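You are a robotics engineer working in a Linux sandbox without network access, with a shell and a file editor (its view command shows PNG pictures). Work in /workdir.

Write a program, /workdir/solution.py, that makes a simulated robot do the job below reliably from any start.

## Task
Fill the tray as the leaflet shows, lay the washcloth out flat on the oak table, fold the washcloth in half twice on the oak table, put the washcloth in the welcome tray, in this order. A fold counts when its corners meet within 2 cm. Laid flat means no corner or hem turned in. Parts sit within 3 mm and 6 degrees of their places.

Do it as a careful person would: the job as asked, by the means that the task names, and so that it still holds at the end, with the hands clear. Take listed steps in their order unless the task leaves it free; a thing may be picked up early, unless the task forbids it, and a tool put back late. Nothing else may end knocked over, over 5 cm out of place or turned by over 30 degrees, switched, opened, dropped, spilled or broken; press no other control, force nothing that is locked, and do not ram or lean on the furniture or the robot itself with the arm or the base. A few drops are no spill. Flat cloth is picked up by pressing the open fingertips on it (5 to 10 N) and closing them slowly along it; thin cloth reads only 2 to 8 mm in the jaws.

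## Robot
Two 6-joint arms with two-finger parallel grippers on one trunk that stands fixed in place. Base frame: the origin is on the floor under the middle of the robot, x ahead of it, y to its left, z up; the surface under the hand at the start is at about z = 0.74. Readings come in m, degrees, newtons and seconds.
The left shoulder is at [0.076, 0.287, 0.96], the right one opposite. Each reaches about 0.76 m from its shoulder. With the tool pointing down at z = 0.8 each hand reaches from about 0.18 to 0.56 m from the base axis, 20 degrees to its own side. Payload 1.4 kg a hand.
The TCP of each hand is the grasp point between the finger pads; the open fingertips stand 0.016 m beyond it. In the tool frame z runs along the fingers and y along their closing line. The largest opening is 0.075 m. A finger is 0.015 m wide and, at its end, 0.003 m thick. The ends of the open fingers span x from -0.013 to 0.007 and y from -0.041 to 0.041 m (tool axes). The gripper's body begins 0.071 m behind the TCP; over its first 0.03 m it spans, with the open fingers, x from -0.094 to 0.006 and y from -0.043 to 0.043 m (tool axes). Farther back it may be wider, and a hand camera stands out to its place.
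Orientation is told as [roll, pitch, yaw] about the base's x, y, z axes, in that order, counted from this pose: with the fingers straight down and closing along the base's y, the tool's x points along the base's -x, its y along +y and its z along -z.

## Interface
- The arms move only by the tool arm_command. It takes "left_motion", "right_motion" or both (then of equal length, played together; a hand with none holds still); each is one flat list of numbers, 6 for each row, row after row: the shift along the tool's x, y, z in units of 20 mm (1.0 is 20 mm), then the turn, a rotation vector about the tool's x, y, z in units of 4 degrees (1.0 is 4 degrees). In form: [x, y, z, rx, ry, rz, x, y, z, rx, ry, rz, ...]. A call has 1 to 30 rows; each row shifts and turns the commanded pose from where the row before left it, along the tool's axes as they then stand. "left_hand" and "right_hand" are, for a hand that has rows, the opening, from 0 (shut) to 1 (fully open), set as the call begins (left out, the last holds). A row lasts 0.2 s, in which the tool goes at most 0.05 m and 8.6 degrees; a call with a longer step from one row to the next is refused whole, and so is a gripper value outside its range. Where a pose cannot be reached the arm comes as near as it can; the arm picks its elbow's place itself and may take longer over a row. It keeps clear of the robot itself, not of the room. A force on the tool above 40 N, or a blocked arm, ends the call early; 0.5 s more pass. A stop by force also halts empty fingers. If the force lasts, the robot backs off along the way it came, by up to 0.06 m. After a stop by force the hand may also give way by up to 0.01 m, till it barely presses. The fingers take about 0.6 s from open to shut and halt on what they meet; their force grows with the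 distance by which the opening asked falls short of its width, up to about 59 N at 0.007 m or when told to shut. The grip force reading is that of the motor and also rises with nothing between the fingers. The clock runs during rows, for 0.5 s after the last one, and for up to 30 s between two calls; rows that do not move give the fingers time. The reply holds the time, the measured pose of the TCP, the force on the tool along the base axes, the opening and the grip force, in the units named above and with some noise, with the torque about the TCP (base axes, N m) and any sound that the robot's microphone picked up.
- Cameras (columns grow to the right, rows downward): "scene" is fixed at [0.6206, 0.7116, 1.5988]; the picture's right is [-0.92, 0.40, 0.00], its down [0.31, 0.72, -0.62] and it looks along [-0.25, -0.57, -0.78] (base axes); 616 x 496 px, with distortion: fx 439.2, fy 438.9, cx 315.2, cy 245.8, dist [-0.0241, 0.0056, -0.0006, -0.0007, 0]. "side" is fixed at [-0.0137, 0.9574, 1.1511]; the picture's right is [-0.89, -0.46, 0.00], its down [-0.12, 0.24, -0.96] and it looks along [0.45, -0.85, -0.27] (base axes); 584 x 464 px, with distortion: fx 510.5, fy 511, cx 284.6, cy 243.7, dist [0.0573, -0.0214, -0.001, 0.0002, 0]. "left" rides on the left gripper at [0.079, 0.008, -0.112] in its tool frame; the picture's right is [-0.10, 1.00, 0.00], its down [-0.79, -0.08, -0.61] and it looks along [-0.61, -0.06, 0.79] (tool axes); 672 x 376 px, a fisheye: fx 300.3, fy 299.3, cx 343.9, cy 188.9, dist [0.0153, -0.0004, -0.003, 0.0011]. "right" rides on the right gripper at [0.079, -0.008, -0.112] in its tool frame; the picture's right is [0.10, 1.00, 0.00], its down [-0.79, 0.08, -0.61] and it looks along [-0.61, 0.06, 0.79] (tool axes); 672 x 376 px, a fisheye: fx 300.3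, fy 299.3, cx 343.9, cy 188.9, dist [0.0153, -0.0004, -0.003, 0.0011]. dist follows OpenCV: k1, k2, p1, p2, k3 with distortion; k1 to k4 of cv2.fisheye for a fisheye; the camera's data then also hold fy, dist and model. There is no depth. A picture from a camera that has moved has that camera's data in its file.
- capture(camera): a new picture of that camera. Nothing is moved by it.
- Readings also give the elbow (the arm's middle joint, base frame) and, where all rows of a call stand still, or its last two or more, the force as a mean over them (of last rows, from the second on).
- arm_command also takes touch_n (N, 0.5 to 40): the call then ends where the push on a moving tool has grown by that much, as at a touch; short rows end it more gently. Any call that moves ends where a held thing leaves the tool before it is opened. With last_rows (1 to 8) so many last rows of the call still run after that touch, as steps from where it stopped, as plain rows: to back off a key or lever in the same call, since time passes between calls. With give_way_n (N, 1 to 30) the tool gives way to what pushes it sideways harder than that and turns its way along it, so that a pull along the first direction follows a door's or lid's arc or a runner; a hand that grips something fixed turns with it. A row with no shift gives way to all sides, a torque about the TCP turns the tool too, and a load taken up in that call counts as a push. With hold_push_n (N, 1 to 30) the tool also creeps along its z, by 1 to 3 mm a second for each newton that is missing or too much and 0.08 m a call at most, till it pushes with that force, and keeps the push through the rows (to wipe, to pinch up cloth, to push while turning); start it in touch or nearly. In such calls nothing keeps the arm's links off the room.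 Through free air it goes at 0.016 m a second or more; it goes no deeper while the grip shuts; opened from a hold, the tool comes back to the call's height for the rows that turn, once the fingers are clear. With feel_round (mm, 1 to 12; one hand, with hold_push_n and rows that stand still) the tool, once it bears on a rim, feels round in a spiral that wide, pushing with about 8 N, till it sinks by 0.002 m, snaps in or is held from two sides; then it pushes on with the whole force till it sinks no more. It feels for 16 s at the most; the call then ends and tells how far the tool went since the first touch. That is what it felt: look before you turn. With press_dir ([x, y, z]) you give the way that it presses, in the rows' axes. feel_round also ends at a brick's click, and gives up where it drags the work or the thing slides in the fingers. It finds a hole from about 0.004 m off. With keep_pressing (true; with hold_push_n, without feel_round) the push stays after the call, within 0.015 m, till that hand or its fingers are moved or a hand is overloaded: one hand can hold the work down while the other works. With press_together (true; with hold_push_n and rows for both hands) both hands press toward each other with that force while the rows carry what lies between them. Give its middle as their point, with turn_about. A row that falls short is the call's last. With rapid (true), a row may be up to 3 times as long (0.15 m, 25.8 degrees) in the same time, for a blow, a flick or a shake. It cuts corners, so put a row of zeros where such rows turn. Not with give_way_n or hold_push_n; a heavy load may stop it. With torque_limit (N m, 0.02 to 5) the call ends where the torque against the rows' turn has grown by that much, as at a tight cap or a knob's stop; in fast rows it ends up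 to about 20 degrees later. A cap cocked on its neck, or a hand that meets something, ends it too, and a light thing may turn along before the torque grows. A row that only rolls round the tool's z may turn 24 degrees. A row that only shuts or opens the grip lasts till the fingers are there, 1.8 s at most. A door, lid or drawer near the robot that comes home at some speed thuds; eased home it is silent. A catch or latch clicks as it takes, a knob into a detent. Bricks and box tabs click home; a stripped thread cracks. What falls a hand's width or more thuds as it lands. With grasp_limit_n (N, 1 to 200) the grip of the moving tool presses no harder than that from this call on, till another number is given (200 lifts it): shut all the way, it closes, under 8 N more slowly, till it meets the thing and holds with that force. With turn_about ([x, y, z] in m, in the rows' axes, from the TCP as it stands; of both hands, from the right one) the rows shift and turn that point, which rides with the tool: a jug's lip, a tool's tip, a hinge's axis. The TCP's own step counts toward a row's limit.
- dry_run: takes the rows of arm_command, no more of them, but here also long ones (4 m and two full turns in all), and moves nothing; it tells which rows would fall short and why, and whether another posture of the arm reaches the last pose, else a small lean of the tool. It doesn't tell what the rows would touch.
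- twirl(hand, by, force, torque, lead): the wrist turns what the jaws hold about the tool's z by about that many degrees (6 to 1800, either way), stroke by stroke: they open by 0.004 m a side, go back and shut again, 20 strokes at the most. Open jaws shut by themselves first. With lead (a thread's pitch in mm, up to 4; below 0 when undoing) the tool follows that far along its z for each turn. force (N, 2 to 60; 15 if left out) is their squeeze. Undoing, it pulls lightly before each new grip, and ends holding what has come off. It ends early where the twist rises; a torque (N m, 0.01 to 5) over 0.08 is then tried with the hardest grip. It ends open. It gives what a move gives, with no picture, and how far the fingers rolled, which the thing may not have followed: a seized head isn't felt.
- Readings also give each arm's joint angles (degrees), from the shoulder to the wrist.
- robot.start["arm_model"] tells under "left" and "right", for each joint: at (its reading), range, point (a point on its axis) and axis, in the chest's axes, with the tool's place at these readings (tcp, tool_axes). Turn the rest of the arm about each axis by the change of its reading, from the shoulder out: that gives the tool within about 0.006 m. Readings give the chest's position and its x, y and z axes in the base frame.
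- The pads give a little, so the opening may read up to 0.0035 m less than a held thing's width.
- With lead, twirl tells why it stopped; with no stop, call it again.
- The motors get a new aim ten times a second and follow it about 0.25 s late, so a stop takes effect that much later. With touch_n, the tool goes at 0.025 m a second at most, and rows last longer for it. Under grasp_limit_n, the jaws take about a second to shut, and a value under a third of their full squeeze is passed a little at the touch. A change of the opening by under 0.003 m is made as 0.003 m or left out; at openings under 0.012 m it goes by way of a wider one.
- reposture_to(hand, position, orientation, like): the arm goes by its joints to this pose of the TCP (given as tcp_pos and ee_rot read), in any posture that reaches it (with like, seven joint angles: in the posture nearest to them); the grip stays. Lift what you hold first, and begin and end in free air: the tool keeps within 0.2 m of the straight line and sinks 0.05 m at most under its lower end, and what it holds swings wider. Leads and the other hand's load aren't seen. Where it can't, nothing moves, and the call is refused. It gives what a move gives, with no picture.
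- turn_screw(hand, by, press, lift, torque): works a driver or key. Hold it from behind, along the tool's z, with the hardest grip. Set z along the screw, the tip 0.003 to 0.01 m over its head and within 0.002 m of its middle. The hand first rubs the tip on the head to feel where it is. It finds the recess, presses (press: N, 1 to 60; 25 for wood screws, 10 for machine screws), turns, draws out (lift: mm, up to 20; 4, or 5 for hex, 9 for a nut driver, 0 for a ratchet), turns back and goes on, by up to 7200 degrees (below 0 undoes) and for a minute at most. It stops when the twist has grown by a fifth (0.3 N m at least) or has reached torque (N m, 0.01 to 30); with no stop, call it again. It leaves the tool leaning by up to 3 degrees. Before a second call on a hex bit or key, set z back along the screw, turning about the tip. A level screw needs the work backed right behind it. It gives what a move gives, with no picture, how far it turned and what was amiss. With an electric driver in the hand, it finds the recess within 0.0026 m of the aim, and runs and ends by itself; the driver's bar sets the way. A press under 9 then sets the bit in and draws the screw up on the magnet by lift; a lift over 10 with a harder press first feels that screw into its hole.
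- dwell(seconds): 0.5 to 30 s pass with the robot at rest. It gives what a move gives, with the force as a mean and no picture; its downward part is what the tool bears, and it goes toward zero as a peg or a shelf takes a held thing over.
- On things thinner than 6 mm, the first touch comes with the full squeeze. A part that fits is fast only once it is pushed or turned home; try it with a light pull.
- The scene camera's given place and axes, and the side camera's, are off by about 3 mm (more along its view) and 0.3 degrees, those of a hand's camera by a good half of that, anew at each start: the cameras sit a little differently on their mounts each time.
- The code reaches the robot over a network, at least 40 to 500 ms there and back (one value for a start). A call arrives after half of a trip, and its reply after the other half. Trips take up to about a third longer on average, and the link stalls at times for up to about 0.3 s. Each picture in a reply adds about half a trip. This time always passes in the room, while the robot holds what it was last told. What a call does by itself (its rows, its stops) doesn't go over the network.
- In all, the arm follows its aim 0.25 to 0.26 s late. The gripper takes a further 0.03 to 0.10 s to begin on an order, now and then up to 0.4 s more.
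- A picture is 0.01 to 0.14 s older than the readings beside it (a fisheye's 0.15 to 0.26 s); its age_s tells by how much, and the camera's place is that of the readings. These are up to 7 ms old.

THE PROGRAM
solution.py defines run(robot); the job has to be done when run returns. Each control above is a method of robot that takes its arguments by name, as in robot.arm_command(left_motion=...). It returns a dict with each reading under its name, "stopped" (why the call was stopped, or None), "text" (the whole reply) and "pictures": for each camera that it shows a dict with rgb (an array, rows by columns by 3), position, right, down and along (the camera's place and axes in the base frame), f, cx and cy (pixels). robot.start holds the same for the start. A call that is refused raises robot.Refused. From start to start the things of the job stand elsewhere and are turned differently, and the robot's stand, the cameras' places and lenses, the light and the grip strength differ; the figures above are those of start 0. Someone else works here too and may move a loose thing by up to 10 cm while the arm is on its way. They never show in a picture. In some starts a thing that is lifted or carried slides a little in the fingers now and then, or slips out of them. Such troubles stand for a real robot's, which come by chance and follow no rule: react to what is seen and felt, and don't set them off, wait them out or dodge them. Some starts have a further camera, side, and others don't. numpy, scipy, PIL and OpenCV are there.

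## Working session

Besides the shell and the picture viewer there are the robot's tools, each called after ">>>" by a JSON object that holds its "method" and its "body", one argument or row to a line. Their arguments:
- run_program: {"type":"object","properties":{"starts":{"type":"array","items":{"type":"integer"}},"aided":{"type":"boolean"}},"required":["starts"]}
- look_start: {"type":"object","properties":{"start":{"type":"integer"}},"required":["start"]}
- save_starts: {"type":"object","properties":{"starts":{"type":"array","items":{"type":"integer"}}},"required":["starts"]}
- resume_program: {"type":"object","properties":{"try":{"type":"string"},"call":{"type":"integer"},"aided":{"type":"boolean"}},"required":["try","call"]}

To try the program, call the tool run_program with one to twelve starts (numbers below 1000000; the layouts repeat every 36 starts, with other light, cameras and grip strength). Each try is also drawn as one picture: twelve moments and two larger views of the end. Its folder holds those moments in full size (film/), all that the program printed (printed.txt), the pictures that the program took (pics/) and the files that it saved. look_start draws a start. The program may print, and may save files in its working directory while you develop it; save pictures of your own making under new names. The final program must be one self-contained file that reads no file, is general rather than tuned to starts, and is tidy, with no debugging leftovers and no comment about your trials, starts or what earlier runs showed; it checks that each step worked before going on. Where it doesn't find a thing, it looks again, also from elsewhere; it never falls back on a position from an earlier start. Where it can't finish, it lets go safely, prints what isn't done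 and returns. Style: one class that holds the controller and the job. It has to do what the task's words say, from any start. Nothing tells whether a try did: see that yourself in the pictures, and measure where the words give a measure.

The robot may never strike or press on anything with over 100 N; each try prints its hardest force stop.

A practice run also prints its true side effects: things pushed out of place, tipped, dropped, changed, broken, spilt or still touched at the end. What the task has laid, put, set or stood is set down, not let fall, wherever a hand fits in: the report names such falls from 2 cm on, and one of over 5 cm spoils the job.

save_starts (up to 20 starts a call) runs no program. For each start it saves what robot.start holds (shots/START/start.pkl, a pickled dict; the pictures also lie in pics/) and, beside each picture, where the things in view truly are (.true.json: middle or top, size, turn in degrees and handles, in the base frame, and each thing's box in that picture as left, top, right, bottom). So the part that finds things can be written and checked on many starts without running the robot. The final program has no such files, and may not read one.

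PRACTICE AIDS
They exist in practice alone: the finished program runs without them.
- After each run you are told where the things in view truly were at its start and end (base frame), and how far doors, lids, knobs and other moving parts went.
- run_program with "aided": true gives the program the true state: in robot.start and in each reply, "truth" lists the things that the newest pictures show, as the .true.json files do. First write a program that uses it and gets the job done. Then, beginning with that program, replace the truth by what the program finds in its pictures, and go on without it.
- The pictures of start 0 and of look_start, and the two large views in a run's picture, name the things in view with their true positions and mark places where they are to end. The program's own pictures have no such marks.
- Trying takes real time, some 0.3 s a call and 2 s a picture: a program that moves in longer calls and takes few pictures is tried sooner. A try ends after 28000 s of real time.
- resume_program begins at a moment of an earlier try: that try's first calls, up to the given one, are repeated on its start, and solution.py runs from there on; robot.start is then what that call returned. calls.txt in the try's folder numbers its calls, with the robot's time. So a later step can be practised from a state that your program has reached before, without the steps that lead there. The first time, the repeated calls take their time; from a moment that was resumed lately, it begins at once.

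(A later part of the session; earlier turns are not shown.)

```bash
cd /workdir/dev; cat src/c_sight.py src/d_plan.py src/e_reach.py
```

```text
    # ------------------------------------------------------------------ cameras

    @staticmethod
    def given_axes(picture):
        return Rotation.from_matrix(np.array([picture["right"], picture["down"], picture["along"]]).T).as_matrix()

    def camera_pose(self, hand, place, axes):
        offset, facing_axes = self.mount[hand]
        return place + axes @ offset, axes @ facing_axes

    def view_of(self, camera, picture):
        """A picture with its camera's true pose and a mask of the pixels that show the room."""
        view = dict(picture, camera=camera, place=np.array(picture["position"]), axes=self.given_axes(picture))
        view["free"] = np.ones(picture["rgb"].shape[:2], bool)
        if camera in HANDS:
            offset, facing_axes = self.mount[camera]
            tool_axes = view["axes"] @ facing_axes.T
            view["q"] = self.solve(camera, view["place"] - tool_axes @ offset, tool_axes)
            view["tool"] = self.true_pose(camera, view["q"])
            view["place"], view["axes"] = self.camera_pose(camera, *view["tool"])
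            view["free"] = self.free_pixels(camera, view.setdefault("width", self.width(camera)))
        return view

    def look(self, camera):
        return self.view_of(camera, self.robot.capture(camera=camera)["pictures"][camera])

    def free_pixels(self, hand, width):
        """Pixels of a hand's camera that lie inside its lens circle and beside its gripper."""
        lens = self.robot.start["pictures"][hand]
        view = dict(lens, place=self.mount[hand][0], axes=self.mount[hand][1])
        free = np.zeros(lens["rgb"].shape[:2], np.uint8)
        cv2.circle(free, (int(lens["cx"]), int(lens["cy"])), 322, 1, -1)
        blade = np.array([[0.007, 0.004, 0.014], [0.009, 0.008, -0.02], [0.010, 0.026, -0.06], [0.010, 0.029, -0.072],
                          [-0.07, 0.02, -0.072], [-0.07, 0, -0.07], [-0.02, 0, 0], [-0.007, 0, 0.016], [0.005, 0, 0.017]])
        for side in (-1, 1):
            outline = self.project(view, (blade + [0, width / 2, 0]) * [1, side, 1])
            cv2.fillPoly(free, [np.round(outline).astype(np.int32)], 0)
        cv2.rectangle(free, (150, 272), (550, free.shape[0]), 0, -1)
        return cv2.erode(free, np.ones((9, 9), np.uint8)) > 0

    @staticmethod
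    def project(view, points):
        """Pixels of points in the room."""
        local = (np.asarray(points, float) - view["place"]) @ view["axes"]
        x, y, z, k = local[..., 0], local[..., 1], local[..., 2], view["dist"]
        if view["model"] == "fisheye":
            r = np.hypot(x, y) + 1e-12
            angle = np.arctan2(r, z)
            a2 = angle * angle
            scale = angle * (1 + a2 * (k[0] + a2 * (k[1] + a2 * (k[2] + a2 * k[3])))) / r
            x, y = x * scale, y * scale
        else:
            x, y = x / np.maximum(z, 1e-3), y / np.maximum(z, 1e-3)
            r2 = np.minimum(x * x + y * y, 2)
            scale = 1 + r2 * (k[0] + r2 * (k[1] + r2 * k[4]))
            x, y = (x * scale + 2 * k[2] * x * y + k[3] * (r2 + 2 * x * x),
                    y * scale + k[2] * (r2 + 2 * y * y) + 2 * k[3] * x * y)
        return np.stack([view["f"] * x + view["cx"], view["fy"] * y + view["cy"]], -1)

    @staticmethod
    def rays(view, pixels):
        """Unit directions in the room of pixels."""
        flat = np.asarray(pixels, float).reshape(-1, 1, 2)
        lens = np.array([[view["f"], 0, view["cx"]], [0, view["fy"], view["cy"]], [0, 0, 1]])
        undo = cv2.fisheye.undistortPoints if view["model"] == "fisheye" else cv2.undistortPoints
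        plane = undo(flat, lens, np.array(view["dist"], float))[:, 0]
        return (unit(np.c_[plane, np.ones(len(plane))]) @ view["axes"].T).reshape(np.shape(pixels)[:-1] + (3,))

    def on_level(self, view, pixels, z):
        """Points at height z that pixels show."""
        rays = self.rays(view, pixels)
        return view["place"] + rays * ((z - view["place"][2]) / np.minimum(rays[..., 2:], -1e-3))

    @staticmethod
    def sample(image, pixels):
        """Interpolated values of an image at pixels of any shape; zero outside it."""
        shape = pixels.shape[:-1]
        flat = pixels.reshape(-1, 2).astype(np.float32)
        grid = np.resize(flat, (-(-len(flat) // 1024), 1024, 2))
        values = cv2.remap(image.astype(np.float32, copy=False), grid, None, cv2.INTER_LINEAR)
        return values.reshape((-1,) + image.shape[2:])[:len(flat)].reshape(shape + image.shape[2:])

    @staticmethod
    def level_grid(low, high, z, cell):
        """Points of a level raster; the first index runs along x, the second along y."""
        x, y = np.meshgrid(np.arange(low[0], high[0], cell), np.arange(low[1], high[1], cell), indexing="ij")
        return np.stack([x, y, np.full_like(x, z)], -1)

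    def tints(self, view):
        """Per pixel: redness, blueness and brightness, as logarithms relative to the oak."""
        if "tints" not in view:
            log = np.log(cv2.GaussianBlur(view["rgb"].astype(np.float32), (0, 0), 0.7) + 6)
            tints = np.dstack([log[..., 0] - log[..., 1], log[..., 2] - log[..., 1], log[..., 1]])
            pixels = self.project(view, self.level_grid((0.25, -0.45), (0.7, 0.6), TABLE, 0.01))
            found = self.sample(tints, pixels)[self.sample(view["free"], pixels) > 0.99]
            oak = found[(abs(found[:, 0] - 0.17) < 0.17) & (abs(found[:, 1] + 0.32) < 0.2) & (found[:, 2] > 4)]
            known = self.oak.setdefault(view["camera"], [])
            if len(oak) > 100:
                known.append(np.median(oak[oak[:, 2] >= np.percentile(oak[:, 2], 40)], 0))
            view["tints"] = tints - np.median(known or [(0.17, -0.3, 5.2)], 0).astype(np.float32)
        return view["tints"]

    # ------------------------------------------------------------------ the tray, and the arms' flaws

    def tray_points(self, local, tray=None):
        """Points of the tray's frame in the room."""
        x, y, yaw = self.tray if tray is None else tray
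        return np.asarray(local, float) @ turn([0, 0, yaw]).T + [x, y, TABLE]

    def tray_local(self, points):
        """Points of the room in the tray's frame."""
        return (points - self.tray_points([0, 0, 0])) @ turn([0, 0, self.tray[2]])

    @staticmethod
    def tray_edges():
        """Points on the edges of the tray's top, their directions off the top, and which are its outline."""
        points, normals, outer = [], [], []
        for (middle, half_x, half_y), sign, step in (((0, 0.1497, 0.1046), 1, 0.006), (BAY, -1, 0.006), (RECESS, -1, 0.004)):
            for nx, ny in ((1, 0), (-1, 0), (0, 1), (0, -1)):
                run = half_y if nx else half_x
                for t in np.linspace(0.004 - run, run - 0.004, int(2 * run / step)):
                    points.append([middle + nx * half_x + abs(ny) * t, ny * half_y + abs(nx) * t, TRAY_TOP])
                    normals.append([sign * nx, sign * ny, 0])
                    outer.append(sign > 0)
        for y, out in itertools.product(HOLE_Y, toward(np.arange(24) * 15.0)):
            points.append(HOLE_R * out + [HOLE_X, y, TRAY_TOP])
            normals.append(-out)
            outer.append(False)
        return np.array(points), np.array(normals, float), np.array(outer)

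    @staticmethod
    def slopes(view, blur):
        """Gradients of brightness and of redness, relative to the local level."""
        image = cv2.GaussianBlur(view["rgb"].astype(np.float32), (0, 0), blur)
        level = cv2.GaussianBlur(image, (0, 0), 6) + 8
        slope = np.stack([cv2.Sobel(image, cv2.CV_32F, 1, 0), cv2.Sobel(image, cv2.CV_32F, 0, 1)], -2) / (8 * level[..., None, :])
        return [slope @ np.float32(mix) * view["free"][..., None] for mix in ([0.4, 0.45, 0.15], [1.3, -1.7, -0.1])]

    def edge_pixels(self, view, points, normals, tangents):
        """Pixels of edge points and the unit normals of those edges in the picture."""
        pixels = self.project(view, points)
        along = self.project(view, points + 1e-3 * tangents) - pixels
        across = unit(along[:, ::-1] * [1, -1])
        off = self.project(view, points + 1e-3 * normals) - pixels
        return pixels, across * np.sign((off * across).sum(1))[:, None]

    @staticmethod
    def peaks(response, offsets):
        """Offset and strength of the best ridge in each column; strength 0 where it lies at an end."""
        best = (response * np.exp(-0.5 * (offsets[:, None] / offsets[-1]) ** 2)).argmax(0)
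        height = response[best, np.arange(response.shape[1])]
        weight = np.clip(response - 0.6 * height, 0, None) * (abs(offsets[:, None] - offsets[best]) <= 1.5)
        inside = (best > 0) & (best < len(offsets) - 1)
        return (weight * offsets[:, None]).sum(0) / (weight.sum(0) + 1e-9), height * inside

    def fit_to_tray(self, view, search=0.0, leeway=(0.015, 0.1)):
        """The camera pose under which the tray's edges match the picture, or None.

        search is how many degrees to hunt around first; leeway is the trust in the given pose (m, rad).
        """
        local, normals, outer = self.tray_edges()
        points, normals = self.tray_points(local), normals @ turn([0, 0, self.tray[2]]).T
        tangents = np.cross(normals, UP)
        against_table = outer & (((view["place"] - points) * normals).sum(1) < 0.01)
        fit = dict(view)

        def response(slopes, pixels, across):
            bright, red = (-(self.sample(slope, pixels) * across).sum(-1) for slope in slopes)
            return np.where(against_table, red, bright)

        if search:
            slopes, best = self.slopes(view, 2.0), -np.inf
            angles = np.radians(np.arange(-search, search + 0.1, 0.5))
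            for roll in np.radians(np.arange(-(search // 3), search // 3 + 1) * 2):
                trial = dict(view, axes=view["axes"] @ turn([0, 0, roll]))
                pixels, across = self.edge_pixels(trial, points, normals, tangents)
                du, dv = ((self.project(dict(trial, axes=trial["axes"] @ turn(d)), points) - pixels) / 0.01
                          for d in ([0.01, 0, 0], [0, 0.01, 0]))
                shifted = pixels + angles[:, None, None, None] * du + angles[:, None, None] * dv
                score = np.tanh(response(slopes, shifted, across) / 0.05).sum(-1)
                if score.max() > best:
                    i, j = np.unravel_index(score.argmax(), score.shape)
                    best, fit["axes"] = score.max(), trial["axes"] @ turn([angles[i], angles[j], 0])
        slopes = self.slopes(view, 0.8)
        prior = np.diag(np.repeat(leeway, 3) ** -2.0)
        for reach in (7, 5, 4, 3, 2.5, 2, 2):
            pixels, across = self.edge_pixels(fit, points, normals, tangents)
            offsets = np.arange(-reach, reach + 0.01, 0.25)
            miss, strength = self.peaks(response(slopes, pixels + offsets[:, None, None] * across, across), offsets)
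            seen = self.sample(view["free"], pixels) > 0.99
            usable = seen & (strength > 0.025)
            effect = np.stack([((self.project(dict(fit, place=fit["place"] + d[:3], axes=turn(d[3:]) @ fit["axes"]), points)
                                 - pixels) * across).sum(1) / 1e-4 for d in np.eye(6) * 1e-4], 1)
            drift = np.r_[fit["place"] - view["place"], twist(fit["axes"] @ view["axes"].T)]
            weight = usable * 2.0
            for _ in range(6):
                information = effect.T @ (effect * weight[:, None])
                change = np.linalg.solve(information + prior, effect.T @ (weight * miss) - prior @ drift)
                rest = miss - effect @ change
                weight = 2 * usable / (1 + (4 * rest / reach) ** 2)
            fit["place"], fit["axes"] = fit["place"] + change[:3], turn(change[3:]) @ fit["axes"]
        fit["information"], fit["matched"], fit["seen"] = information, (usable & (abs(rest) < 1)).sum(), seen.sum()
        return fit if fit["matched"] > max(70, 0.45 * fit["seen"]) else None

    def spot_tray(self, view):
        """Rough x, y and yaw of the tray from its colour and its dark holes, or None."""
        cell = 0.005
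        grid = self.level_grid((0.1, -0.65), (0.85, 0.35), TABLE + TRAY_TOP, cell)
        pixels = self.project(view, grid)
        red, blue, bright = np.moveaxis(self.sample(self.tints(view), pixels), -1, 0)
        seen = self.sample(view["free"], pixels) > 0.99
        teak = (red > 0.16) & (red < 0.62) & (blue < -0.03) & (bright > -1.7)
        oak = (abs(red) < 0.1) & (abs(blue) < 0.15) & (bright > -0.6)
        x, y = np.meshgrid(np.arange(-44, 45) * cell, np.arange(-44, 45) * cell, indexing="ij")
        best = (0.3, None)
        for yaw in np.radians(np.arange(-30, 31, 3)):
            beyond = np.maximum(abs(x * np.cos(yaw) + y * np.sin(yaw)) - TRAY_HALF[0], abs(y * np.cos(yaw) - x * np.sin(yaw)) - TRAY_HALF[1])
            inside, ring = np.float32(beyond < 0), np.float32((beyond > 0.005) & (beyond < 0.035))
            score = (cv2.filter2D(np.float32(teak & seen) - np.float32(oak & seen), -1, inside / inside.sum())
                     + cv2.filter2D(np.float32(oak & seen) - np.float32(teak & seen), -1, 0.5 * ring / ring.sum()))
            if score.max() > best[0]:
                best = score.max(), np.r_[grid.reshape(-1, 3)[score.argmax(), :2], yaw]
        return best[1]

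    def learn_from(self, view, search=0.0):
        """Fit a hand's picture to the tray and keep it for the calibration."""
        fit = self.fit_to_tray(view, search)
        if fit is not None:
            spread = 4 * np.linalg.inv(fit["information"] + np.eye(6)) + np.diag([0.0005] * 3 + [0.0012] * 3) ** 2
            frame = turn([0, 0, self.tray[2]])
            self.sightings.append(dict(
                hand=view["camera"], q=view["q"], place=frame.T @ (fit["place"] - self.tray_points([0, 0, 0])),
                axes=frame.T @ fit["axes"], weight=np.linalg.cholesky(np.linalg.inv(spread)).T))
        return fit

    def calibrate(self):
        """The flaws of both arms and the tray's pose that best explain all sightings of the tray."""
        count = len(FLAW_MEAN)
        groups = {hand: {key: np.array([s[key] for s in self.sightings if s["hand"] == hand])
                         for key in ("q", "place", "axes", "weight")} for hand in HANDS}

        def residuals(x):
            parts = [x[3:]]
            for k, (hand, group) in enumerate(groups.items()):
                if len(group["q"]):
                    flaw = FLAW_MEAN + FLAW_SPREAD * x[3 + k * count:3 + (k + 1) * count]
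                    place, axes = self.camera_pose(hand, *self.true_pose(hand, group["q"], flaw))
                    seen_axes = turn([0, 0, x[2]]) @ group["axes"]
                    miss = np.c_[self.tray_points(group["place"], x[:3]) - place, twist(seen_axes @ axes.transpose(0, 2, 1))]
                    parts.append((group["weight"] @ miss[..., None]).ravel())
            return np.concatenate(parts)

        start = np.concatenate([self.tray] + [(self.flaw[hand] - FLAW_MEAN) / FLAW_SPREAD for hand in HANDS])
        scale = np.r_[0.005, 0.005, 0.01, np.ones(2 * count)]
        x = optimize.least_squares(residuals, start, x_scale=scale, loss="soft_l1", f_scale=2.5, max_nfev=12).x
        self.tray = x[:3]
        for k, hand in enumerate(HANDS):
            self.flaw[hand] = FLAW_MEAN + FLAW_SPREAD * x[3 + k * count:3 + (k + 1) * count]

    # ------------------------------------------------------------------ keeping clear

    def body(self, hand, q, width):
        """Centres and radii of balls that cover the hand and the arm at these joint readings."""
        place, axes = self.true_pose(hand, q)
        shoulder, elbow, end, wrist = self.chain(hand, q)[2]
        finger = FINGER + [0, width / 2, 0]
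        local = np.concatenate([finger, finger * [1, -1, 1], BALLS[:, :3]])
        points = place[..., None, :] + local @ np.swapaxes(axes, -1, -2)
        links = np.stack([elbow + share * (end - elbow) for share in (0, 0.25, 0.5, 0.75, 1)], -2)
        return np.concatenate([points, links], -2), np.r_[np.zeros(2 * len(finger)), BALLS[:, 3], np.full(5, 0.045)]

    def ground(self, points):
        """Distance from points to the table and the tray."""
        height = points[..., 2] - TABLE
        if self.tray is None:
            return height
        local = self.tray_local(points)
        solid = np.maximum((abs(local[..., :2]) - TRAY_HALF).max(-1), height - TRAY_TOP)
        bay = np.maximum((abs(local[..., :2] - (BAY[0], 0)) - BAY[1:]).max(-1), BAY_FLOOR - height)
        return np.minimum(height, np.maximum(solid, -bay))

    def gap(self, points, skip=()):
        """Distance from points to the things that are known to stand on the table."""
        gaps = np.ones(points.shape[:-1])
        for name, thing in self.things.items():
            for x, y, radius, top in thing["posts"] * (name not in skip):
                gaps = np.minimum(gaps, np.maximum(np.hypot(points[..., 0] - x, points[..., 1] - y) - radius, points[..., 2] - top))
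        return gaps

    def room(self, hand, q, width=None, skip=(), low=False):
        """Free distance round an arm at these joint readings; below zero where it touches or cannot go.

        Unless low, it has to keep above everything that may stand on the table.
        """
        points, radii = self.body(hand, q, self.width(hand) if width is None else width)
        if low:
            ground = self.ground(points)
            gaps = np.where((radii == 0) & (ground > 0), 1, ground)
        else:
            gaps = points[..., 2] - TABLE - CLUTTER
        gaps = np.minimum(np.minimum(gaps, self.gap(points, skip)), np.maximum(points[..., 0] - MOUNT_FRONT, points[..., 2] - MOUNT_TOP))
        for arm in self.arm.values():
            pedestal = np.maximum(size(points[..., :2] - arm["base"][:2]) - 0.06, points[..., 2] - arm["base"][2] - 0.05)
            gaps = np.minimum(gaps, pedestal)
        gaps = np.minimum(gaps, self.backdrop + 0.25 * (points[..., 2] - TABLE) - points[..., 0])
        room = (gaps - radii).min(-1)
        if "arm" not in skip:
            other = OTHER[hand]
            room = np.minimum(room, self.apart((points, radii), self.body(other, self.joints(other), self.width(other))) - 0.02)
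        return np.minimum(room, (self.slack(hand, q) - 1.5) / 100)

    @staticmethod
    def apart(one, other):
        """Least distance between two bodies."""
        coarse = np.r_[1, 9, 16, 24, 30, 32, 36, 38:49]
        spans = size(one[0][..., coarse, None, :] - other[0][..., None, coarse, :])
        return (spans - one[1][coarse, None] - other[1][coarse]).min((-1, -2))

    def route(self, hand, goal, step=0.04, below=0.0, skip=()):
        """A free joint track to a posture, arching over what is in the way; None if there is none."""
        start = self.solve(hand, *self.aim[hand])
        share = np.linspace(0, 1, 41)[:, None]
        arch = np.sin(np.pi * share) ** 0.7
        for rise, fold, swing in itertools.product((0, 0.12, 0.25, 0.4, 0.6), (0, -0.3, 0.3), (0, -0.4)):
            track = start + share * (goal - start) + arch * [swing, -rise, fold, 0, 0, 0]
            room = self.room(hand, track, skip=skip)
            place, axes = self.true_pose(hand, track)
            if below:
                room = np.minimum(room, place[:, 2] - below - TABLE - CLUTTER + 0.01)
            if room[-1] > -0.005 and room.min() >= min(0.02, room[0] - 0.002, room[-1] - 0.002):
                spin = np.degrees(size(twist(axes[1:] @ axes[:-1].transpose(0, 2, 1))))
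                rows = np.r_[0, np.cumsum(np.maximum(size(np.diff(place, axis=0)) / step, spin / min(7.5, 250 * step)) + 1e-6)]
                marks = np.linspace(0, rows[-1], int(rows[-1]) + 2)[1:]
                return np.stack([np.interp(marks, rows, joint) for joint in track.T], 1)
        return None

    def travel(self, hand, goal, grip=None, **options):
        """Take an arm to a posture through free air; the other one makes way unless it is at work."""
        track = self.route(hand, goal, **options)
        if track is None and OTHER[hand] not in self.busy:
            self.park(OTHER[hand])
            track = self.route(hand, goal, **options)
        if track is None:
            raise RuntimeError(f"no free way for the {hand} arm")
        if self.play({hand: track}, None if grip is None else {hand: grip}):
            raise RuntimeError(f"the {hand} arm was stopped on its way")

    def rest(self, hand):
        """The posture in which an arm is out of the way."""
        side = self.arm[hand]["side"]
        return self.solve(hand, np.array([0.25, -0.5 * side, 1.02]), facing(-45 * side, -10))

    def park(self, hand):
        if not np.allclose(self.joints(hand), self.rest(hand), atol=0.1):
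            track = self.route(hand, self.rest(hand))
            if track is None or self.play({hand: track}):
                raise RuntimeError(f"the {hand} arm cannot get out of the way")

    # ------------------------------------------------------------------ choosing where to look from

    def vantage(self, hand, points, distance, slant=0.0, unlike=(), width=JAW, count=2500):
        """A posture whose camera shows the points from about this far and this many degrees off the vertical.

        unlike holds earlier views to differ from. Returns its cost, the posture and the share of the points shown.
        """
        points = np.asarray(points, float).reshape(-1, 3)
        middle, dice = points.mean(0), self.dice
        offset, facing_axes = self.mount[hand]
        lens = dict(self.robot.start["pictures"][hand], place=np.zeros(3), axes=np.eye(3))
        free = cv2.erode(np.pad(self.free_pixels(hand, width).astype(np.uint8), 1), np.ones((25, 25), np.uint8))[1:-1, 1:-1]
        pixels = dice.permutation(np.argwhere(free[::4, ::4]))[:count, ::-1] * 4.0
        out = heading(middle - self.arm[hand]["base"])
        tilt = facing(out, dice.uniform(-60, 25, count), dice.uniform(-35, 35, count))
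        axes = tilt @ turn(dice.uniform(-2, 2, count)[:, None] * UP)
        sight = ((axes @ facing_axes) @ self.rays(lens, pixels)[..., None])[..., 0]
        far = dice.uniform(0.85, 1.5, count)
        q = self.joints_for(hand, middle - sight * (distance * far)[:, None] - axes @ offset, axes)
        cost = abs(np.degrees(np.arccos(-sight[:, 2])) - slant) / 40 + abs(np.log(far)) * 1.5
        cost += abs(q - self.joints(hand)).max(1) * 0.1
        for view in unlike:
            cost += np.clip(1 - size(sight - unit(middle - view["place"])) / 0.6, 0, 1)
            if view["camera"] == hand:
                cost += 0.5 * np.clip(1 - abs(q[:, 5] - view["q"][5]), 0, 1)
        usable = self.slack(hand, q) > 4
        if not usable.any():
            return np.inf, None, 0.0
        q, cost = q[usable], cost[usable]
        place, axes = self.camera_pose(hand, *self.true_pose(hand, q))
        shown = self.sample(free, self.project(dict(lens, place=place[:, None], axes=axes), points)).mean(1)
        cost += 4 * (1 - shown)
        order = np.argsort(cost)[:300]
        order = order[self.room(hand, q[order], width, skip=["arm"] * (OTHER[hand] not in self.busy)) > 0.02]
        return (cost[order[0]], q[order[0]], shown[order[0]]) if len(order) else (np.inf, None, 0.0)

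    def observe(self, hands, points, distance, slant=0.0, unlike=()):
        """Take the better placed of these hands to where its camera shows the points, and look; None if neither can."""
        options = {hand: self.vantage(hand, points, distance, slant, unlike) for hand in hands if hand not in self.busy}
        hand = min(options, key=lambda hand: options[hand][0] + 0.2 * (hand != self.last_moved))
        _, q, shown = options[hand]
        if shown < 0.3:
            return None
        if OTHER[hand] not in self.busy:
            self.park(OTHER[hand])
        self.travel(hand, q, JAW)
        return self.look(hand)

    @staticmethod
    def patch(middle, half, z=TABLE):
        """Points that span a level square or rectangle."""
        return spot(middle, z) + np.array(list(itertools.product((-1, 0, 1), (-1, 0, 1), [0]))) * spot(np.ones(2) * half, 0)

    def find_tray(self):
        """Rough pose of the tray, from the first pictures or else from a look round."""
        views = [self.view_of(name, picture) for name, picture in self.robot.start["pictures"].items() if name != "side"]
        views.sort(key=lambda view: view["camera"] != "scene")
        for view in views:
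            self.tray = self.spot_tray(view)
            if self.tray is not None:
                return
        for hand, y in (("right", -0.25), ("left", 0.1), ("right", -0.45)):
            view = self.observe([hand], self.patch((0.45, y), 0.2), 0.45, 15)
            self.tray = view and self.spot_tray(view)
            if self.tray is not None:
                return
        raise RuntimeError("the tray is not to be seen")

    def get_bearings(self):
        """Look at the tray from many postures of each arm, to learn where it is and how the arms err."""
        self.find_tray()
        self.backdrop = self.tray[0] + 0.34
        views = []
        for hand in ("right", "left"):
            fitted = []
            for attempt in range(12):
                outline = self.tray_points([[x, y, TRAY_TOP] for x in (-0.14, 0, 0.14) for y in (-0.1, 0, 0.1)])
                view = self.observe([hand], outline, (0.3, 0.22)[attempt % 2], (20, 35, 10)[attempt % 3], fitted)
                if view is None:
                    continue
                if not self.sightings:
                    rough = self.spot_tray(view)
                    self.tray = self.tray if rough is None else rough
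                if self.learn_from(view, 3 if fitted else 7) is not None:
                    self.calibrate()
                    fitted.append(view)
                if len(fitted) == 6:
                    break
            else:
                raise RuntimeError(f"the {hand} camera cannot make out the tray")
            views += fitted
        return [self.view_of(view["camera"], view) for view in views]

    def eased(self, hand, place, axes, width=0.02, skip=("arm",)):
        """The least tilt of these tool axes with which a hand is comfortable at a place."""
        tilts = np.array([lean * toward(way) for lean in range(0, 76, 5) for way in range(0, 360, 30)])
        options = turn(np.radians(tilts)) @ axes
        q = self.joints_for(hand, np.asarray(place, float), options)
        cost = size(tilts) + 4 * np.clip(10 - self.slack(hand, q), 0, None) + 1000 * (self.room(hand, q, width, skip, low=True) < 0.005)
        return options[cost.argmin()]

    def bearing(self, hand, q, force):
        """Joint aims with which the tool, held up at these readings, pushes with this force."""
        tips = [place + TIP * axes[..., 2] for place, axes, *_ in (self.chain(hand, q), self.chain(hand, q + 1e-4 * np.eye(6)))]
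        return q + (tips[1] - tips[0]) @ force / 1e-4 / STIFFNESS
```

```bash
cd /workdir/dev; cat src/f_find.py; cat devtools.py exp/lib.py exp/parts.py common.py
```

```text
    # ------------------------------------------------------------------ finding the parts

    def likeness(self, view, name):
        """Per pixel, from 0 to 1: how much it has the colour of a thing."""
        known = view.setdefault("likeness", {})
        if name not in known:
            red, blue, bright = np.moveaxis(self.tints(view), -1, 0)
            off_wood = red + blue
            if name == "yellow flask":
                like = ramp(-off_wood, 0.12, 0.3) * ramp(red, 0.05, 0.15)
            elif name == "pink flask":
                like = ramp(off_wood, 0.18, 0.38) * ramp(red - blue, 0, 0.15) * ramp(blue, -0.25, -0.1)
            elif name == "blue flask":
                like = ramp(blue - red, 0.25, 0.45) * ramp(off_wood, 0.35, 0.25) * ramp(bright, -0.1, -0.4)
            elif name == "soap":
                like = ramp(-off_wood, 0.07, 0.18) * ramp(red, 0.08, 0)
            elif name == "flower":
                like = ramp(-off_wood, 0.15, 0.35) * ramp(red, -0.05, -0.2)
            elif name == "cloth":
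                like = ramp(off_wood, 0.3, 0.5) * ramp(blue - red, 0.05, 0.2) * ramp(blue, 0.25, 0.4)
            elif name == "vase":
                around = cv2.morphologyEx(bright, cv2.MORPH_CLOSE, np.ones((91, 91), np.uint8))
                like = ramp(around - bright, 0.35, 0.7) * ramp(red, 0.25, 0.15) * ramp(abs(off_wood), 0.3, 0.2) * ramp(blue - red, 0.55, 0.4)
            else:
                like = ramp(abs(off_wood), 0.25, 0.15) * ramp(abs(red), 0.3, 0.2)
            known[name] = np.float32(like)
        return known[name]

    def pinholes(self, view):
        """Per pixel, from 0 to 1: how much it is a small dark hole in a lighter face."""
        if "pinholes" not in view:
            bright = np.ascontiguousarray(self.tints(view)[..., 2])
            lines = [np.ones((1, 15)), np.ones((15, 1)), np.eye(11), np.eye(11)[::-1]]
            around = np.min([cv2.morphologyEx(bright, cv2.MORPH_CLOSE, np.uint8(line)) for line in lines], 0)
            view["pinholes"] = cv2.dilate(np.float32(ramp(around - bright, 0.15, 0.6)), np.ones((5, 5), np.uint8))
        return view["pinholes"]

    def outline(self, view, name, place, axes):
        """Where a part's tinted surface ends in a picture: points, outward normals and lengths; and its facets."""
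        part = PARTS[name]
        points = place + part["mesh"] @ axes.T
        pixels = self.project(view, points)
        after, beside = np.roll(points, -1, 1), np.roll(pixels, -1, 1)
        one, two = beside[1:] - pixels[:-1], pixels[1:] - beside[:-1]
        area = (one[..., 1] * two[..., 0] - one[..., 0] * two[..., 1]) / 2
        shown = np.int8((area > 0) & part["tinted"][:, None])
        rings, sides = np.diff(np.pad(shown, ((1, 1), (0, 0))), axis=0), np.roll(shown, 1, 1) - shown
        middles = np.concatenate([((points + after) / 2)[rings != 0], ((points[:-1] + points[1:]) / 2)[sides != 0]])
        along = np.concatenate([((beside - pixels) * rings[..., None])[rings != 0],
                                ((pixels[1:] - pixels[:-1]) * sides[..., None])[sides != 0]])
        facets = ((points[:-1] + after[1:]) / 2)[shown > 0]
        lengths, areas = size(along), area[shown > 0]
        if part["crown"] is not None and (view["place"] - place) @ axes[:, 2] > part["crown"][0, 2]:
            cover = np.zeros(view["free"].shape, np.float32)
            cv2.fillConvexPoly(cover, cv2.convexHull(np.int32(self.project(view, place + part["crown"] @ axes.T))), 1)
            lengths = lengths * (1 - self.sample(cover, self.project(view, middles)))
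            areas = areas * (1 - self.sample(cover, self.project(view, facets)))
        return middles, unit(along[:, ::-1] * [-1, 1]), lengths * self.in_sight(view, middles), facets, areas * self.in_sight(view, facets)

    def in_sight(self, view, points):
        """Which points are in a picture's free pixels and not behind the tray."""
        if "open" not in view:
            view["open"] = np.float32(view["free"])
        rays = view["place"] - points
        rise = (TABLE + TRAY_TOP - points[:, 2:]) / np.maximum(rays[:, 2:], 1e-3)
        local = self.tray_local(points + rise * rays)
        over_tray = (abs(local[:, :2]) < TRAY_HALF).all(1) & ~(abs(local[:, :2] - (BAY[0], 0)) < BAY[1:]).all(1)
        return (self.sample(view["open"], self.project(view, points)) > 0.99) & ~(over_tray & (rise[:, 0] > 0))

    def steps(self, view, name, pixels, normals, reach):
        """How far along the normals a part's edge lies from these pixels, and how clear it is."""
        if "smooth" not in view:
            view["smooth"] = cv2.GaussianBlur(view["rgb"].astype(np.float32), (0, 0), 0.7)
        offsets = np.linspace(-reach, reach, 25)
        half = max(0.75, reach / 6)
        inner, outer = (pixels + (offsets + shift)[:, None, None] * normals for shift in (-half, half))
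        colours = [self.sample(view["smooth"], side) for side in (inner, outer)]
        response = size(colours[0] - colours[1]) / (size(colours[0] + colours[1]).mean(0) / 2 + 20)
        mix = PARTS[name]["mix"]
        if mix is not None:
            fall = (self.sample(self.tints(view), inner) - self.sample(self.tints(view), outer)) @ np.float32(mix)
            response = np.sqrt(response * np.clip(fall, 0, None))
            if reach > 3:
                response *= 0.2 + 0.8 * self.sample(self.likeness(view, name), inner - 1.5 * normals)
        return self.peaks(response, offsets)

    def fit_part(self, views, name, place, axes, leeway, reaches=(10, 6, 4, 2.5, 2)):
        """The pose near a guess at which a part's outline matches the pictures, and how well it does (0 to 1).

        leeway holds, as columns, the shifts and turns by which the guess may be off.
        """
        pivot = PARTS[name]["balls"][:, :3].mean(0)
        middle, first, moved = place + axes @ pivot, axes, np.zeros(leeway.shape[1])
        for reach in reaches:
            effects, misses, weights, totals = [], [], [], []
            for view in views:
                points, normals, lengths = self.outline(view, name, place, axes)[:3]
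                if lengths.sum() < 20:
                    continue
                shifts = leeway[:3].T[:, None] + np.cross(leeway[3:].T[:, None], points - place - axes @ pivot)
                pixels = self.project(view, points)
                miss, strength = self.steps(view, name, pixels, normals, reach)
                effects.append(((self.project(view, points + 0.01 * shifts) - pixels) * normals).sum(-1).T / 0.01)
                misses.append(miss)
                weights.append(np.minimum(lengths, 8) * ramp(strength, 0.02, 0.08))
                totals.append(np.minimum(lengths, 8).sum())
            if not effects:
                return place, axes, 0.0
            effect, miss, weight = (np.concatenate(rows) for rows in (effects, misses, weights))
            trust = weight
            for _ in range(4):
                change = np.linalg.solve(effect.T @ (effect * trust[:, None] / 8) + np.eye(len(moved)), effect.T @ (trust * miss / 8) - moved)
                rest = miss - effect @ change
                trust = weight / (1 + (3 * rest / reach) ** 2)
            moved += change
            axes = turn(leeway[3:] @ moved) @ first
            place = middle + leeway[:3] @ moved - axes @ pivot
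        filled = []
        for view in views:
            facets, areas = self.outline(view, name, place, axes)[3:]
            filled.append((areas @ self.sample(self.likeness(view, name), self.project(view, facets)), areas.sum()))
        filled = np.sum(filled, 0)
        return place, axes, float(weight @ ramp(abs(rest), 1.6, 0.8) / sum(totals) * ramp(filled[0] / (filled[1] + 1e-9), 0.1, 0.6))

    @staticmethod
    def resting(name, axes, shift=0.01, settle=0.0):
        """The leeway of a part that rests on a level face; settle lets it sink, rise and lean."""
        spins = PARTS[name]["square"] or abs(axes[2, 2]) < 0.9
        return np.diag([shift, shift, 0.0007 + settle, 0.005 + 15 * settle, 0.005 + 15 * settle, 0.3 * spins + 1e-6])

    def floor(self, xy):
        """Height of the table, the tray's top or the bay's floor at a spot."""
        local = self.tray_local(spot(xy, TABLE))
        if (abs(local[:2] - (BAY[0], 0)) < BAY[1:]).all():
            return TABLE + BAY_FLOOR
        return TABLE + TRAY_TOP * (abs(local[:2]) < TRAY_HALF).all()

    @staticmethod
    def attitudes(name, fallen):
        """The axes with which a part may rest."""
        upright = [turn(np.radians(yaw) * UP) for yaw in (range(0, 90 if name == "block" else 180, 22) if PARTS[name]["square"] else [0])]
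        if name == "soap":
            return upright + [axes @ turn([np.pi / 2, 0, 0]) for axes in upright * fallen]
        lean = turn([0, np.radians(75 if name == "flower" else 90), 0])
        lies = name == "flower" or fallen and name != "block"
        return upright + [turn(np.radians(yaw) * UP) @ lean for yaw in range(0, 360 * lies, 15 if name == "flower" else 30)]

    def candidates(self, views, name, count=3):
        """Spots on the table at which the pictures agree in showing the colour of a part."""
        cell = 0.005
        heights = {"vase": (0.022, 0.036), "flower": (0.012,), "soap": (0.016,), "block": (0.028,)}.get(name, (0.012, 0.053))
        grid = self.level_grid((0.15, -0.6), (0.82, 0.42), TABLE, cell)
        votes, seen = np.zeros((2, len(heights)) + grid.shape[:2])
        for view, (k, height) in itertools.product(views, enumerate(heights)):
            pixels = self.project(view, grid + height * UP)
            like = self.pinholes(view) if name == "block" else self.likeness(view, name)
            weight = (self.sample(view["free"], pixels) > 0.99) * np.minimum(1, 0.35 / size(grid - view["place"])) ** 2
            found = self.sample(cv2.GaussianBlur(like, (0, 0), 1.5), pixels)
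            if name != "block":
                found = ndimage.gaussian_filter(found, 0.8) - ndimage.uniform_filter(found, 17)
            votes[k] += weight * found
            seen[k] += weight
        score = (votes / (seen + 0.15)).mean(0)
        spots = []
        for _ in range(count):
            best = grid.reshape(-1, 3)[score.argmax()]
            if score.max() > 0.04:
                spots.append(best)
            score[size(grid - best) < 0.04] = 0
        return spots

    def find(self, views, name, fallen=False):
        """The best pose of a part in these pictures with its match; None if nothing is like it."""
        part, found = PARTS[name], []
        for guess in self.candidates(views, name, 6 if name in ("vase", "block") else 3):
            showing = [view for view in views if self.in_sight(view, guess + np.array([[0, 0, 0.03]]))[0]]
            showing = sorted(showing, key=lambda view: size(view["place"] - guess))[:4]
            trials = []
            for axes in self.attitudes(name, fallen):
                mesh = part["mesh"] @ axes.T
                tinted = mesh[:-1][part["tinted"]].mean((0, 1))
                place = spot(guess - tinted, self.floor(guess) - mesh[..., 2].min())
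                trials.append(self.fit_part(showing[:2], name, place, axes, self.resting(name, axes), (14, 8, 4)))
            for place, axes, _ in sorted(trials, key=lambda trial: -trial[2])[:2]:
                place, axes, match = self.fit_part(showing, name, place, axes, self.resting(name, axes), (6, 4, 2.5, 2))
                if name in ("vase", "block") and axes[2, 2] > 0.9 and showing:
                    top = place + axes @ part["mesh"][-1, :1].T[:, 0]
                    match *= 0.3 + 0.7 * np.mean([self.sample(self.pinholes(view), self.project(view, top[None]))[0] for view in showing])
                found.append((place, axes, match))
        return max(found, key=lambda trial: trial[2], default=None)
import pickle, time, traceback, copy
NAMES = {'yellow flask': 'monoi flask', 'pink flask': 'lotion flask', 'blue flask': 'bath salts flask', 'vase': 'bud vase', 'flower': 'tiare flower', 'soap': 'guest soap', 'block': 'flower block'}
HALF = {'vase': .024, 'flower': .0335, 'soap': .012, 'block': .014}


def view_truth(H, name):
    T = H.spy.log[-1].get("truth") or {}
    if NAMES[name] in T and "welcome tray" in H.spy.truth:
        t = H.spy.truth["welcome tray"]
        return H.tray_points((np.array(T[NAMES[name]]["centre"]) - spot(t["centre"], TABLE)) @ turn([0, 0, np.radians(t["yaw"] + 90)]))



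RESUME = None


class Spy:
    """Development only: logs every call."""

    def __init__(self, robot):
        self.inner, self.start, self.log, self.calls = robot, robot.start, [], 0
        self.truth = {}
        self.note(robot.start)

    def note(self, reply):
        fresh = {t["name"] + (" top" if "top" in t else ""): t for t in reply.get("truth") or []}
        self.truth.update(fresh)
        return fresh

    def __getattr__(self, name):
        def call(**args):
            self.calls += 1
            try:
                reply = getattr(self.inner, name)(**args)
            except Exception as error:
                self.log.append(dict(n=self.calls, kind=name, args=args, error=str(error)))
                raise
            self.log.append(dict(n=self.calls, kind=name, args=args, truth=self.note(reply),
                                 reply={k: v for k, v in reply.items() if k not in ("pictures", "truth", "arm_model")}))
            return reply
        call.__name__ = name
        return self.inner.Refused if name == "Refused" else call


class Dev(Housekeeper):
    def __init__(self, robot):
        spy = Spy(robot)
        self.spy, self.tag = spy, ""
        self.notes = open("notes.txt", "w")
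        self.first_truth = robot.start.get("truth")
        super().__init__(spy)

    def say(self, *what):
        text = " ".join(np.array2string(w, precision=4, suppress_small=True, max_line_width=200) if isinstance(w, np.ndarray)
                        else f"{w:.4g}" if isinstance(w, float) else str(w) for w in what)
        print(f"[{self.spy.calls} t={self.now['t']:.0f}]", text, file=self.notes, flush=True)

    def look(self, camera):
        view = super().look(camera)
        self.spy.log[-1].update(tag=self.tag, flaw={h: f.copy() for h, f in self.flaw.items()}, width=view.get("width"),
                                tray=None if self.tray is None else np.array(self.tray), camera=camera, mind=self.mind())
        return view

    def mind(self):
        return copy.deepcopy({k: v for k, v in self.__dict__.items() if k in ("things", "seated", "load", "busy", "tray", "home")})

    def take(self, plan):
        self.tag = "take " + plan["name"]
        return super().take(plan)

    def carry(self, plan):
        self.tag = ("seat " if plan["final"] else "lay ") + plan["name"]
        return super().carry(plan)

    def search(self, name):
        self.tag = "search " + name
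        self.say("search", name)
        return super().search(name)

    def track(self, view, name, *a):
        was = self.things[name]["place"]
        ok = super().track(view, name, *a)
        t = view_truth(self, name)
        self.say("  track", name, ok, ((self.things[name]["place"] - was) * 1000).round(1), "err", None if t is None else ((self.things[name]["place"] + self.things[name]["axes"][:, 2] * HALF.get(name, 0.039) - t) * 1000).round(1))
        return ok

    def check_load(self, view):
        was = dict(self.load)
        super().check_load(view)
        self.say("  load", ((self.load["place"] - was["place"]) * 1000).round(1), np.degrees(twist(self.load["axes"] @ was["axes"].T)).round(1), "w", self.width(was["hand"]) * 1000)

    def play(self, tracks, grip=None, **options):
        mind, first = self.mind(), len(self.spy.log)
        result = super().play(tracks, grip, **options)
        self.spy.log[first].update(mind=mind)
        self.spy.log[-1].update(tag=self.tag, aim=dict(self.aim), pose={h: self.pose(h) for h in HANDS})
        return result

    def own(self, p):
        T = [t for t in self.first_truth if t["name"] == "welcome tray" and "top" in t][0]["top"]
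        return self.tray_points(np.array(p, float) - [T[0] + 0.047, T[1], TABLE])

    def corners(self, camera="scene"):
        self.look(camera)
        return self.own(self.spy.truth["washcloth"]["own_corners"])

    def state(self, hand, what=""):
        p, R = self.pose(hand)
        self.say(what, hand, "pos", p, "aim-read", (self.aim[hand][0] - self.reading(hand)[0]) * 1000, "F", np.array(self.now[hand + "_ft_force"]),
                 "w", self.width(hand) * 1000, "gf", self.now[hand + "_grip_force"], self.now["stopped"])

    def dump(self):
        state = {k: v for k, v in self.__dict__.items() if k not in ("robot", "spy", "notes", "now")}
        pickle.dump(dict(log=self.spy.log, state=state, start={k: v for k, v in self.spy.start.items()}), open("log.pkl", "wb"))
        print("cpu", round(time.process_time(), 1), "t", self.now["t"], "calls", self.spy.calls)

    def restore(self, run, call):
        old = pickle.load(open(f"/workdir/runs/{run}/log.pkl", "rb"))
        self.spy.start = old["start"]
        self.spy.truth = {}
        for key in ("arm", "mount", "flaw", "tray", "sightings", "first_truth", "oak", "backdrop"):
            if key in old["state"]:
                setattr(self, key, old["state"][key])
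        self.__dict__.update([e for e in old["log"] if e["n"] <= call + 1 and "mind" in e][-1]["mind"] if "oak" in old["state"] else {})
        self.aim = dict([e for e in old["log"] if e["n"] <= call and "aim" in e][-1]["aim"])
        self.spy.log = [dict(e, kind="old " + e["kind"]) for e in old["log"] if e["n"] <= call]


def run(robot):
    if RESUME:
        first, now = pickle.load(open(f"/workdir/runs/{RESUME[0]}/log.pkl", "rb"))["start"], robot.start

        class Shim:
            start = first

            def __getattr__(self, name):
                return getattr(robot, name)
        keeper = Dev(Shim())
        keeper.now = now
        keeper.restore(*RESUME)
        keeper.spy.calls = RESUME[1]
    else:
        keeper = Dev(robot)
    try:
        experiment(keeper)
    except Exception:
        print(traceback.format_exc()[-900:])
    finally:
        keeper.dump()
def pinch(H, h, c, yaw, pitch, w=0.035, force=9, pics=False, lift=0.03, roll=0, high=0.002):
    R = facing(yaw, pitch, roll)
    p = spot(c, TABLE + high) - TIP * R[:, 2]
    H.travel(h, H.joints_for(h, p + 0.08 * UP, R), w)
    H.move(h, p + 0.012 * UP, step=0.025)
    q = H.joints_for(h, p, R)
    deep = H.bearing(h, q, -force * UP)
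    H.play({h: np.array([q, (q + deep) / 2, deep, deep])}); H.state(h, "pressed")
    if pics: H.look(h)
    H.hold_still([h], 2, 0.0); H.state(h, "shut")
    H.play({h: np.concatenate([[q], H.joints_for(h, p + np.array([[0, 0, lift / 2], [0, 0, lift], [0, 0, lift]]), np.array([R] * 3))])}); H.state(h, "lift")
    if pics: H.look(h)

def both(H, legs, step=0.03, **o):
    paths = {h: [(np.array(l[k]), H.eased(h, l[k], facing(l[2][k], l[3]))) for l in legs] for k, h in enumerate(HANDS)}
    return H.glide(paths, step, **o)

def report(H, what):
    C = H.corners(); H.say(what, H.spy.truth["washcloth"]["lies_open"], C.ravel(), "sides", size(C - np.roll(C, 1, 0)))
    return C

def top(H, c=(0.37, 0.1), half=0.16):
    H.park("right"); H.tag = "cloth"
    H.observe("left", H.level_grid(np.array(c) - half, np.array(c) + half + 0.001, TABLE, half / 2), 0.33, 0); H.tag = ""

def up(H, hands, dz, shift=(0, 0, 0)):
    H.glide({h: [(H.goal(h)[0] + dz * UP + shift, H.eased(h, H.goal(h)[0] + dz * UP + shift, H.goal(h)[1]))] for h in hands}, 0.02)

def settle(H, h, p, R, tol=0.0006, tries=6):
    for k in range(tries):
        e = p - H.pose(h)[0]
        if size(e[:2]) < tol and abs(e[2]) < 0.002: break
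        g, _ = H.goal(h)
        H.glide({h: [(g + 0.4 * e, R), (g + 0.8 * e, R)]})
    H.say("settled", k, ((H.pose(h)[0] - p) * 1000).round(1), np.degrees(twist(H.pose(h)[1] @ R.T)).round(1))
def experiment(H):
    H.tag = "cal"
    views = H.get_bearings()
    H.tag = "survey"
    H.survey(views)
    H.say("found", list(H.things))
    H.fill_tray()
    H.park("right")
    H.look("scene")
    T = H.spy.truth; t = T["welcome tray"]
    print("seated", len(H.seated), *[f"{n[:4]} {((np.array(T[NAMES[n]]['centre']) - spot(t['centre'], TABLE) - PARTS[n]['seat'] - HALF.get(n, .039) * UP) * 1000).round().astype(int)} {T[NAMES[n]]['tilt']}" for n in list(PARTS)[:6]])
import pickle, json, numpy as np, cv2, glob, os
def start(i): return pickle.load(open(f'/workdir/shots/{i}/start.pkl','rb'))
def truth(i):
    d={}
    for f in sorted(glob.glob(f'/workdir/shots/{i}/pics/*.true.json')):
        for t in json.load(open(f))['things']:
            k=t['name']+(' top' if 'top' in t else '')
            d.setdefault(k,t)
    return d
def save(name,rgb): cv2.imwrite('/workdir/v/'+name,cv2.cvtColor(np.ascontiguousarray(rgb).astype(np.uint8),cv2.COLOR_RGB2BGR))
def grid(ims,cols):
    h=max(i.shape[0] for i in ims); w=max(i.shape[1] for i in ims)
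    rows=(len(ims)+cols-1)//cols
    g=np.zeros((rows*h,cols*w,3),np.uint8)
    for k,i in enumerate(ims):
        if i.ndim==2: i=np.dstack([i]*3)
        g[k//cols*h:k//cols*h+i.shape[0],k%cols*w:k%cols*w+i.shape[1]]=i
    return g
def label(im,s,p=(4,16)):
    im=np.ascontiguousarray(im).copy()
    cv2.putText(im,str(s),p,cv2.FONT_HERSHEY_SIMPLEX,0.55,(0,0,0),3);cv2.putText(im,str(s),p,cv2.FONT_HERSHEY_SIMPLEX,0.55,(255,255,0),1);return im
def pic(run,name):
    b=f'/workdir/runs/{run}/pics/{name}'
    d=json.load(open(b+'.json'))
    for k in ('position','right','down','along','dist'): d[k]=np.array(d[k],float)
    d['rgb']=cv2.cvtColor(cv2.imread(b+'.png'),cv2.COLOR_BGR2RGB)
    return d
def picnames(run,cam=''):
    return sorted(os.path.basename(f)[:-4] for f in glob.glob(f'/workdir/runs/{run}/pics/*{cam}.png'))
class Fake:
    def __init__(s,st): s.start=st
def job(i):
    import job as jb
    return jb.Housekeeper(Fake(start(i)))
np.set_printoptions(linewidth=200,suppress=True,precision=3)
class Run:
    """A finished run, replayed offline."""
    def __init__(s,name):
        import job as jb
        if not os.path.isdir(f'/workdir/runs/{name}'): name=os.path.basename(sorted(glob.glob(f'/workdir/runs/{name}*'))[-1])
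        s.name=name; d=pickle.load(open(f'/workdir/runs/{name}/log.pkl','rb')); s.log=d['log']; s.state=d['state']
        s.H=jb.Housekeeper(Fake(d['start'])); s.H.__dict__.update({k:v for k,v in d['state'].items() if k in ('flaw','tray','things','sightings','arm','mount','backdrop')})
        caps=[e for e in s.log if e['kind']=='capture']
        names=sorted(picnames(name),key=lambda n:int(n.split('_')[0]))
        for e,n in zip(caps[::-1],names[::-1]): e['file']=n
        s.looks=[e for e in caps if 'camera' in e]
        T=[t for t in d['start'].get('truth') or [] if t['name']=='welcome tray' and 'top' in t]
        s.true_tray=np.array(T[0]['top'][:2])+[.047,0] if T else None
    def own(s,p,tray=None):
        if s.true_tray is None: s.true_tray=np.array(truth(int(s.name.split('start')[1].split('_')[0])%36)['welcome tray top']['top'][:2])+[.047,0]
        return s.H.tray_points(np.array(p,float)-[*s.true_tray,.74],tray)
    def view(s,e,final=False):
        if isinstance(e,int): e=[x for x in s.looks if x['n']==e][0]
        p=pic(s.name,e['file']); assert e['file'].endswith(e['camera']); p.setdefault('model','pinhole')
        if e['width'] is not None: p['width']=e['width']
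        s.H.flaw=s.state['flaw'] if final else e['flaw']
        if 'mind' in e: s.H.__dict__.update(__import__('copy').deepcopy(e['mind']))
        v=s.H.view_of(e['camera'],p); v['n']=e['n']; v['tag']=e['tag']; v['truth']=e['truth']; return v
    def views(s,f=lambda e:True,final=False): return [s.view(e,final) for e in s.looks if f(e)]
def mark(H,v,pts,col=(255,255,0),im=None,r=3,k=1):
    im=v['rgb'].copy() if im is None else im
    for p in H.project(v,np.array(pts,float).reshape(-1,3)): cv2.circle(im,(int((p[0]+.5)*k),int((p[1]+.5)*k)),r,col,1)
    return im
def ortho(H,v,c,half,cell,z=0.742):
    g=H.level_grid((c[0]-half,c[1]-half),(c[0]+half-1e-9,c[1]+half-1e-9),z,cell)[::-1,::-1]
    px=H.project(v,g); im=H.sample(v['rgb'],px)*np.where(H.sample(v['free'],px)>.99,1,.3)[...,None]
    return np.ascontiguousarray(im.clip(0,255).astype(np.uint8))
def opix(p,c,half,cell): return (int((c[1]+half-p[1])/cell),int((c[0]+half-p[0])/cell))
```

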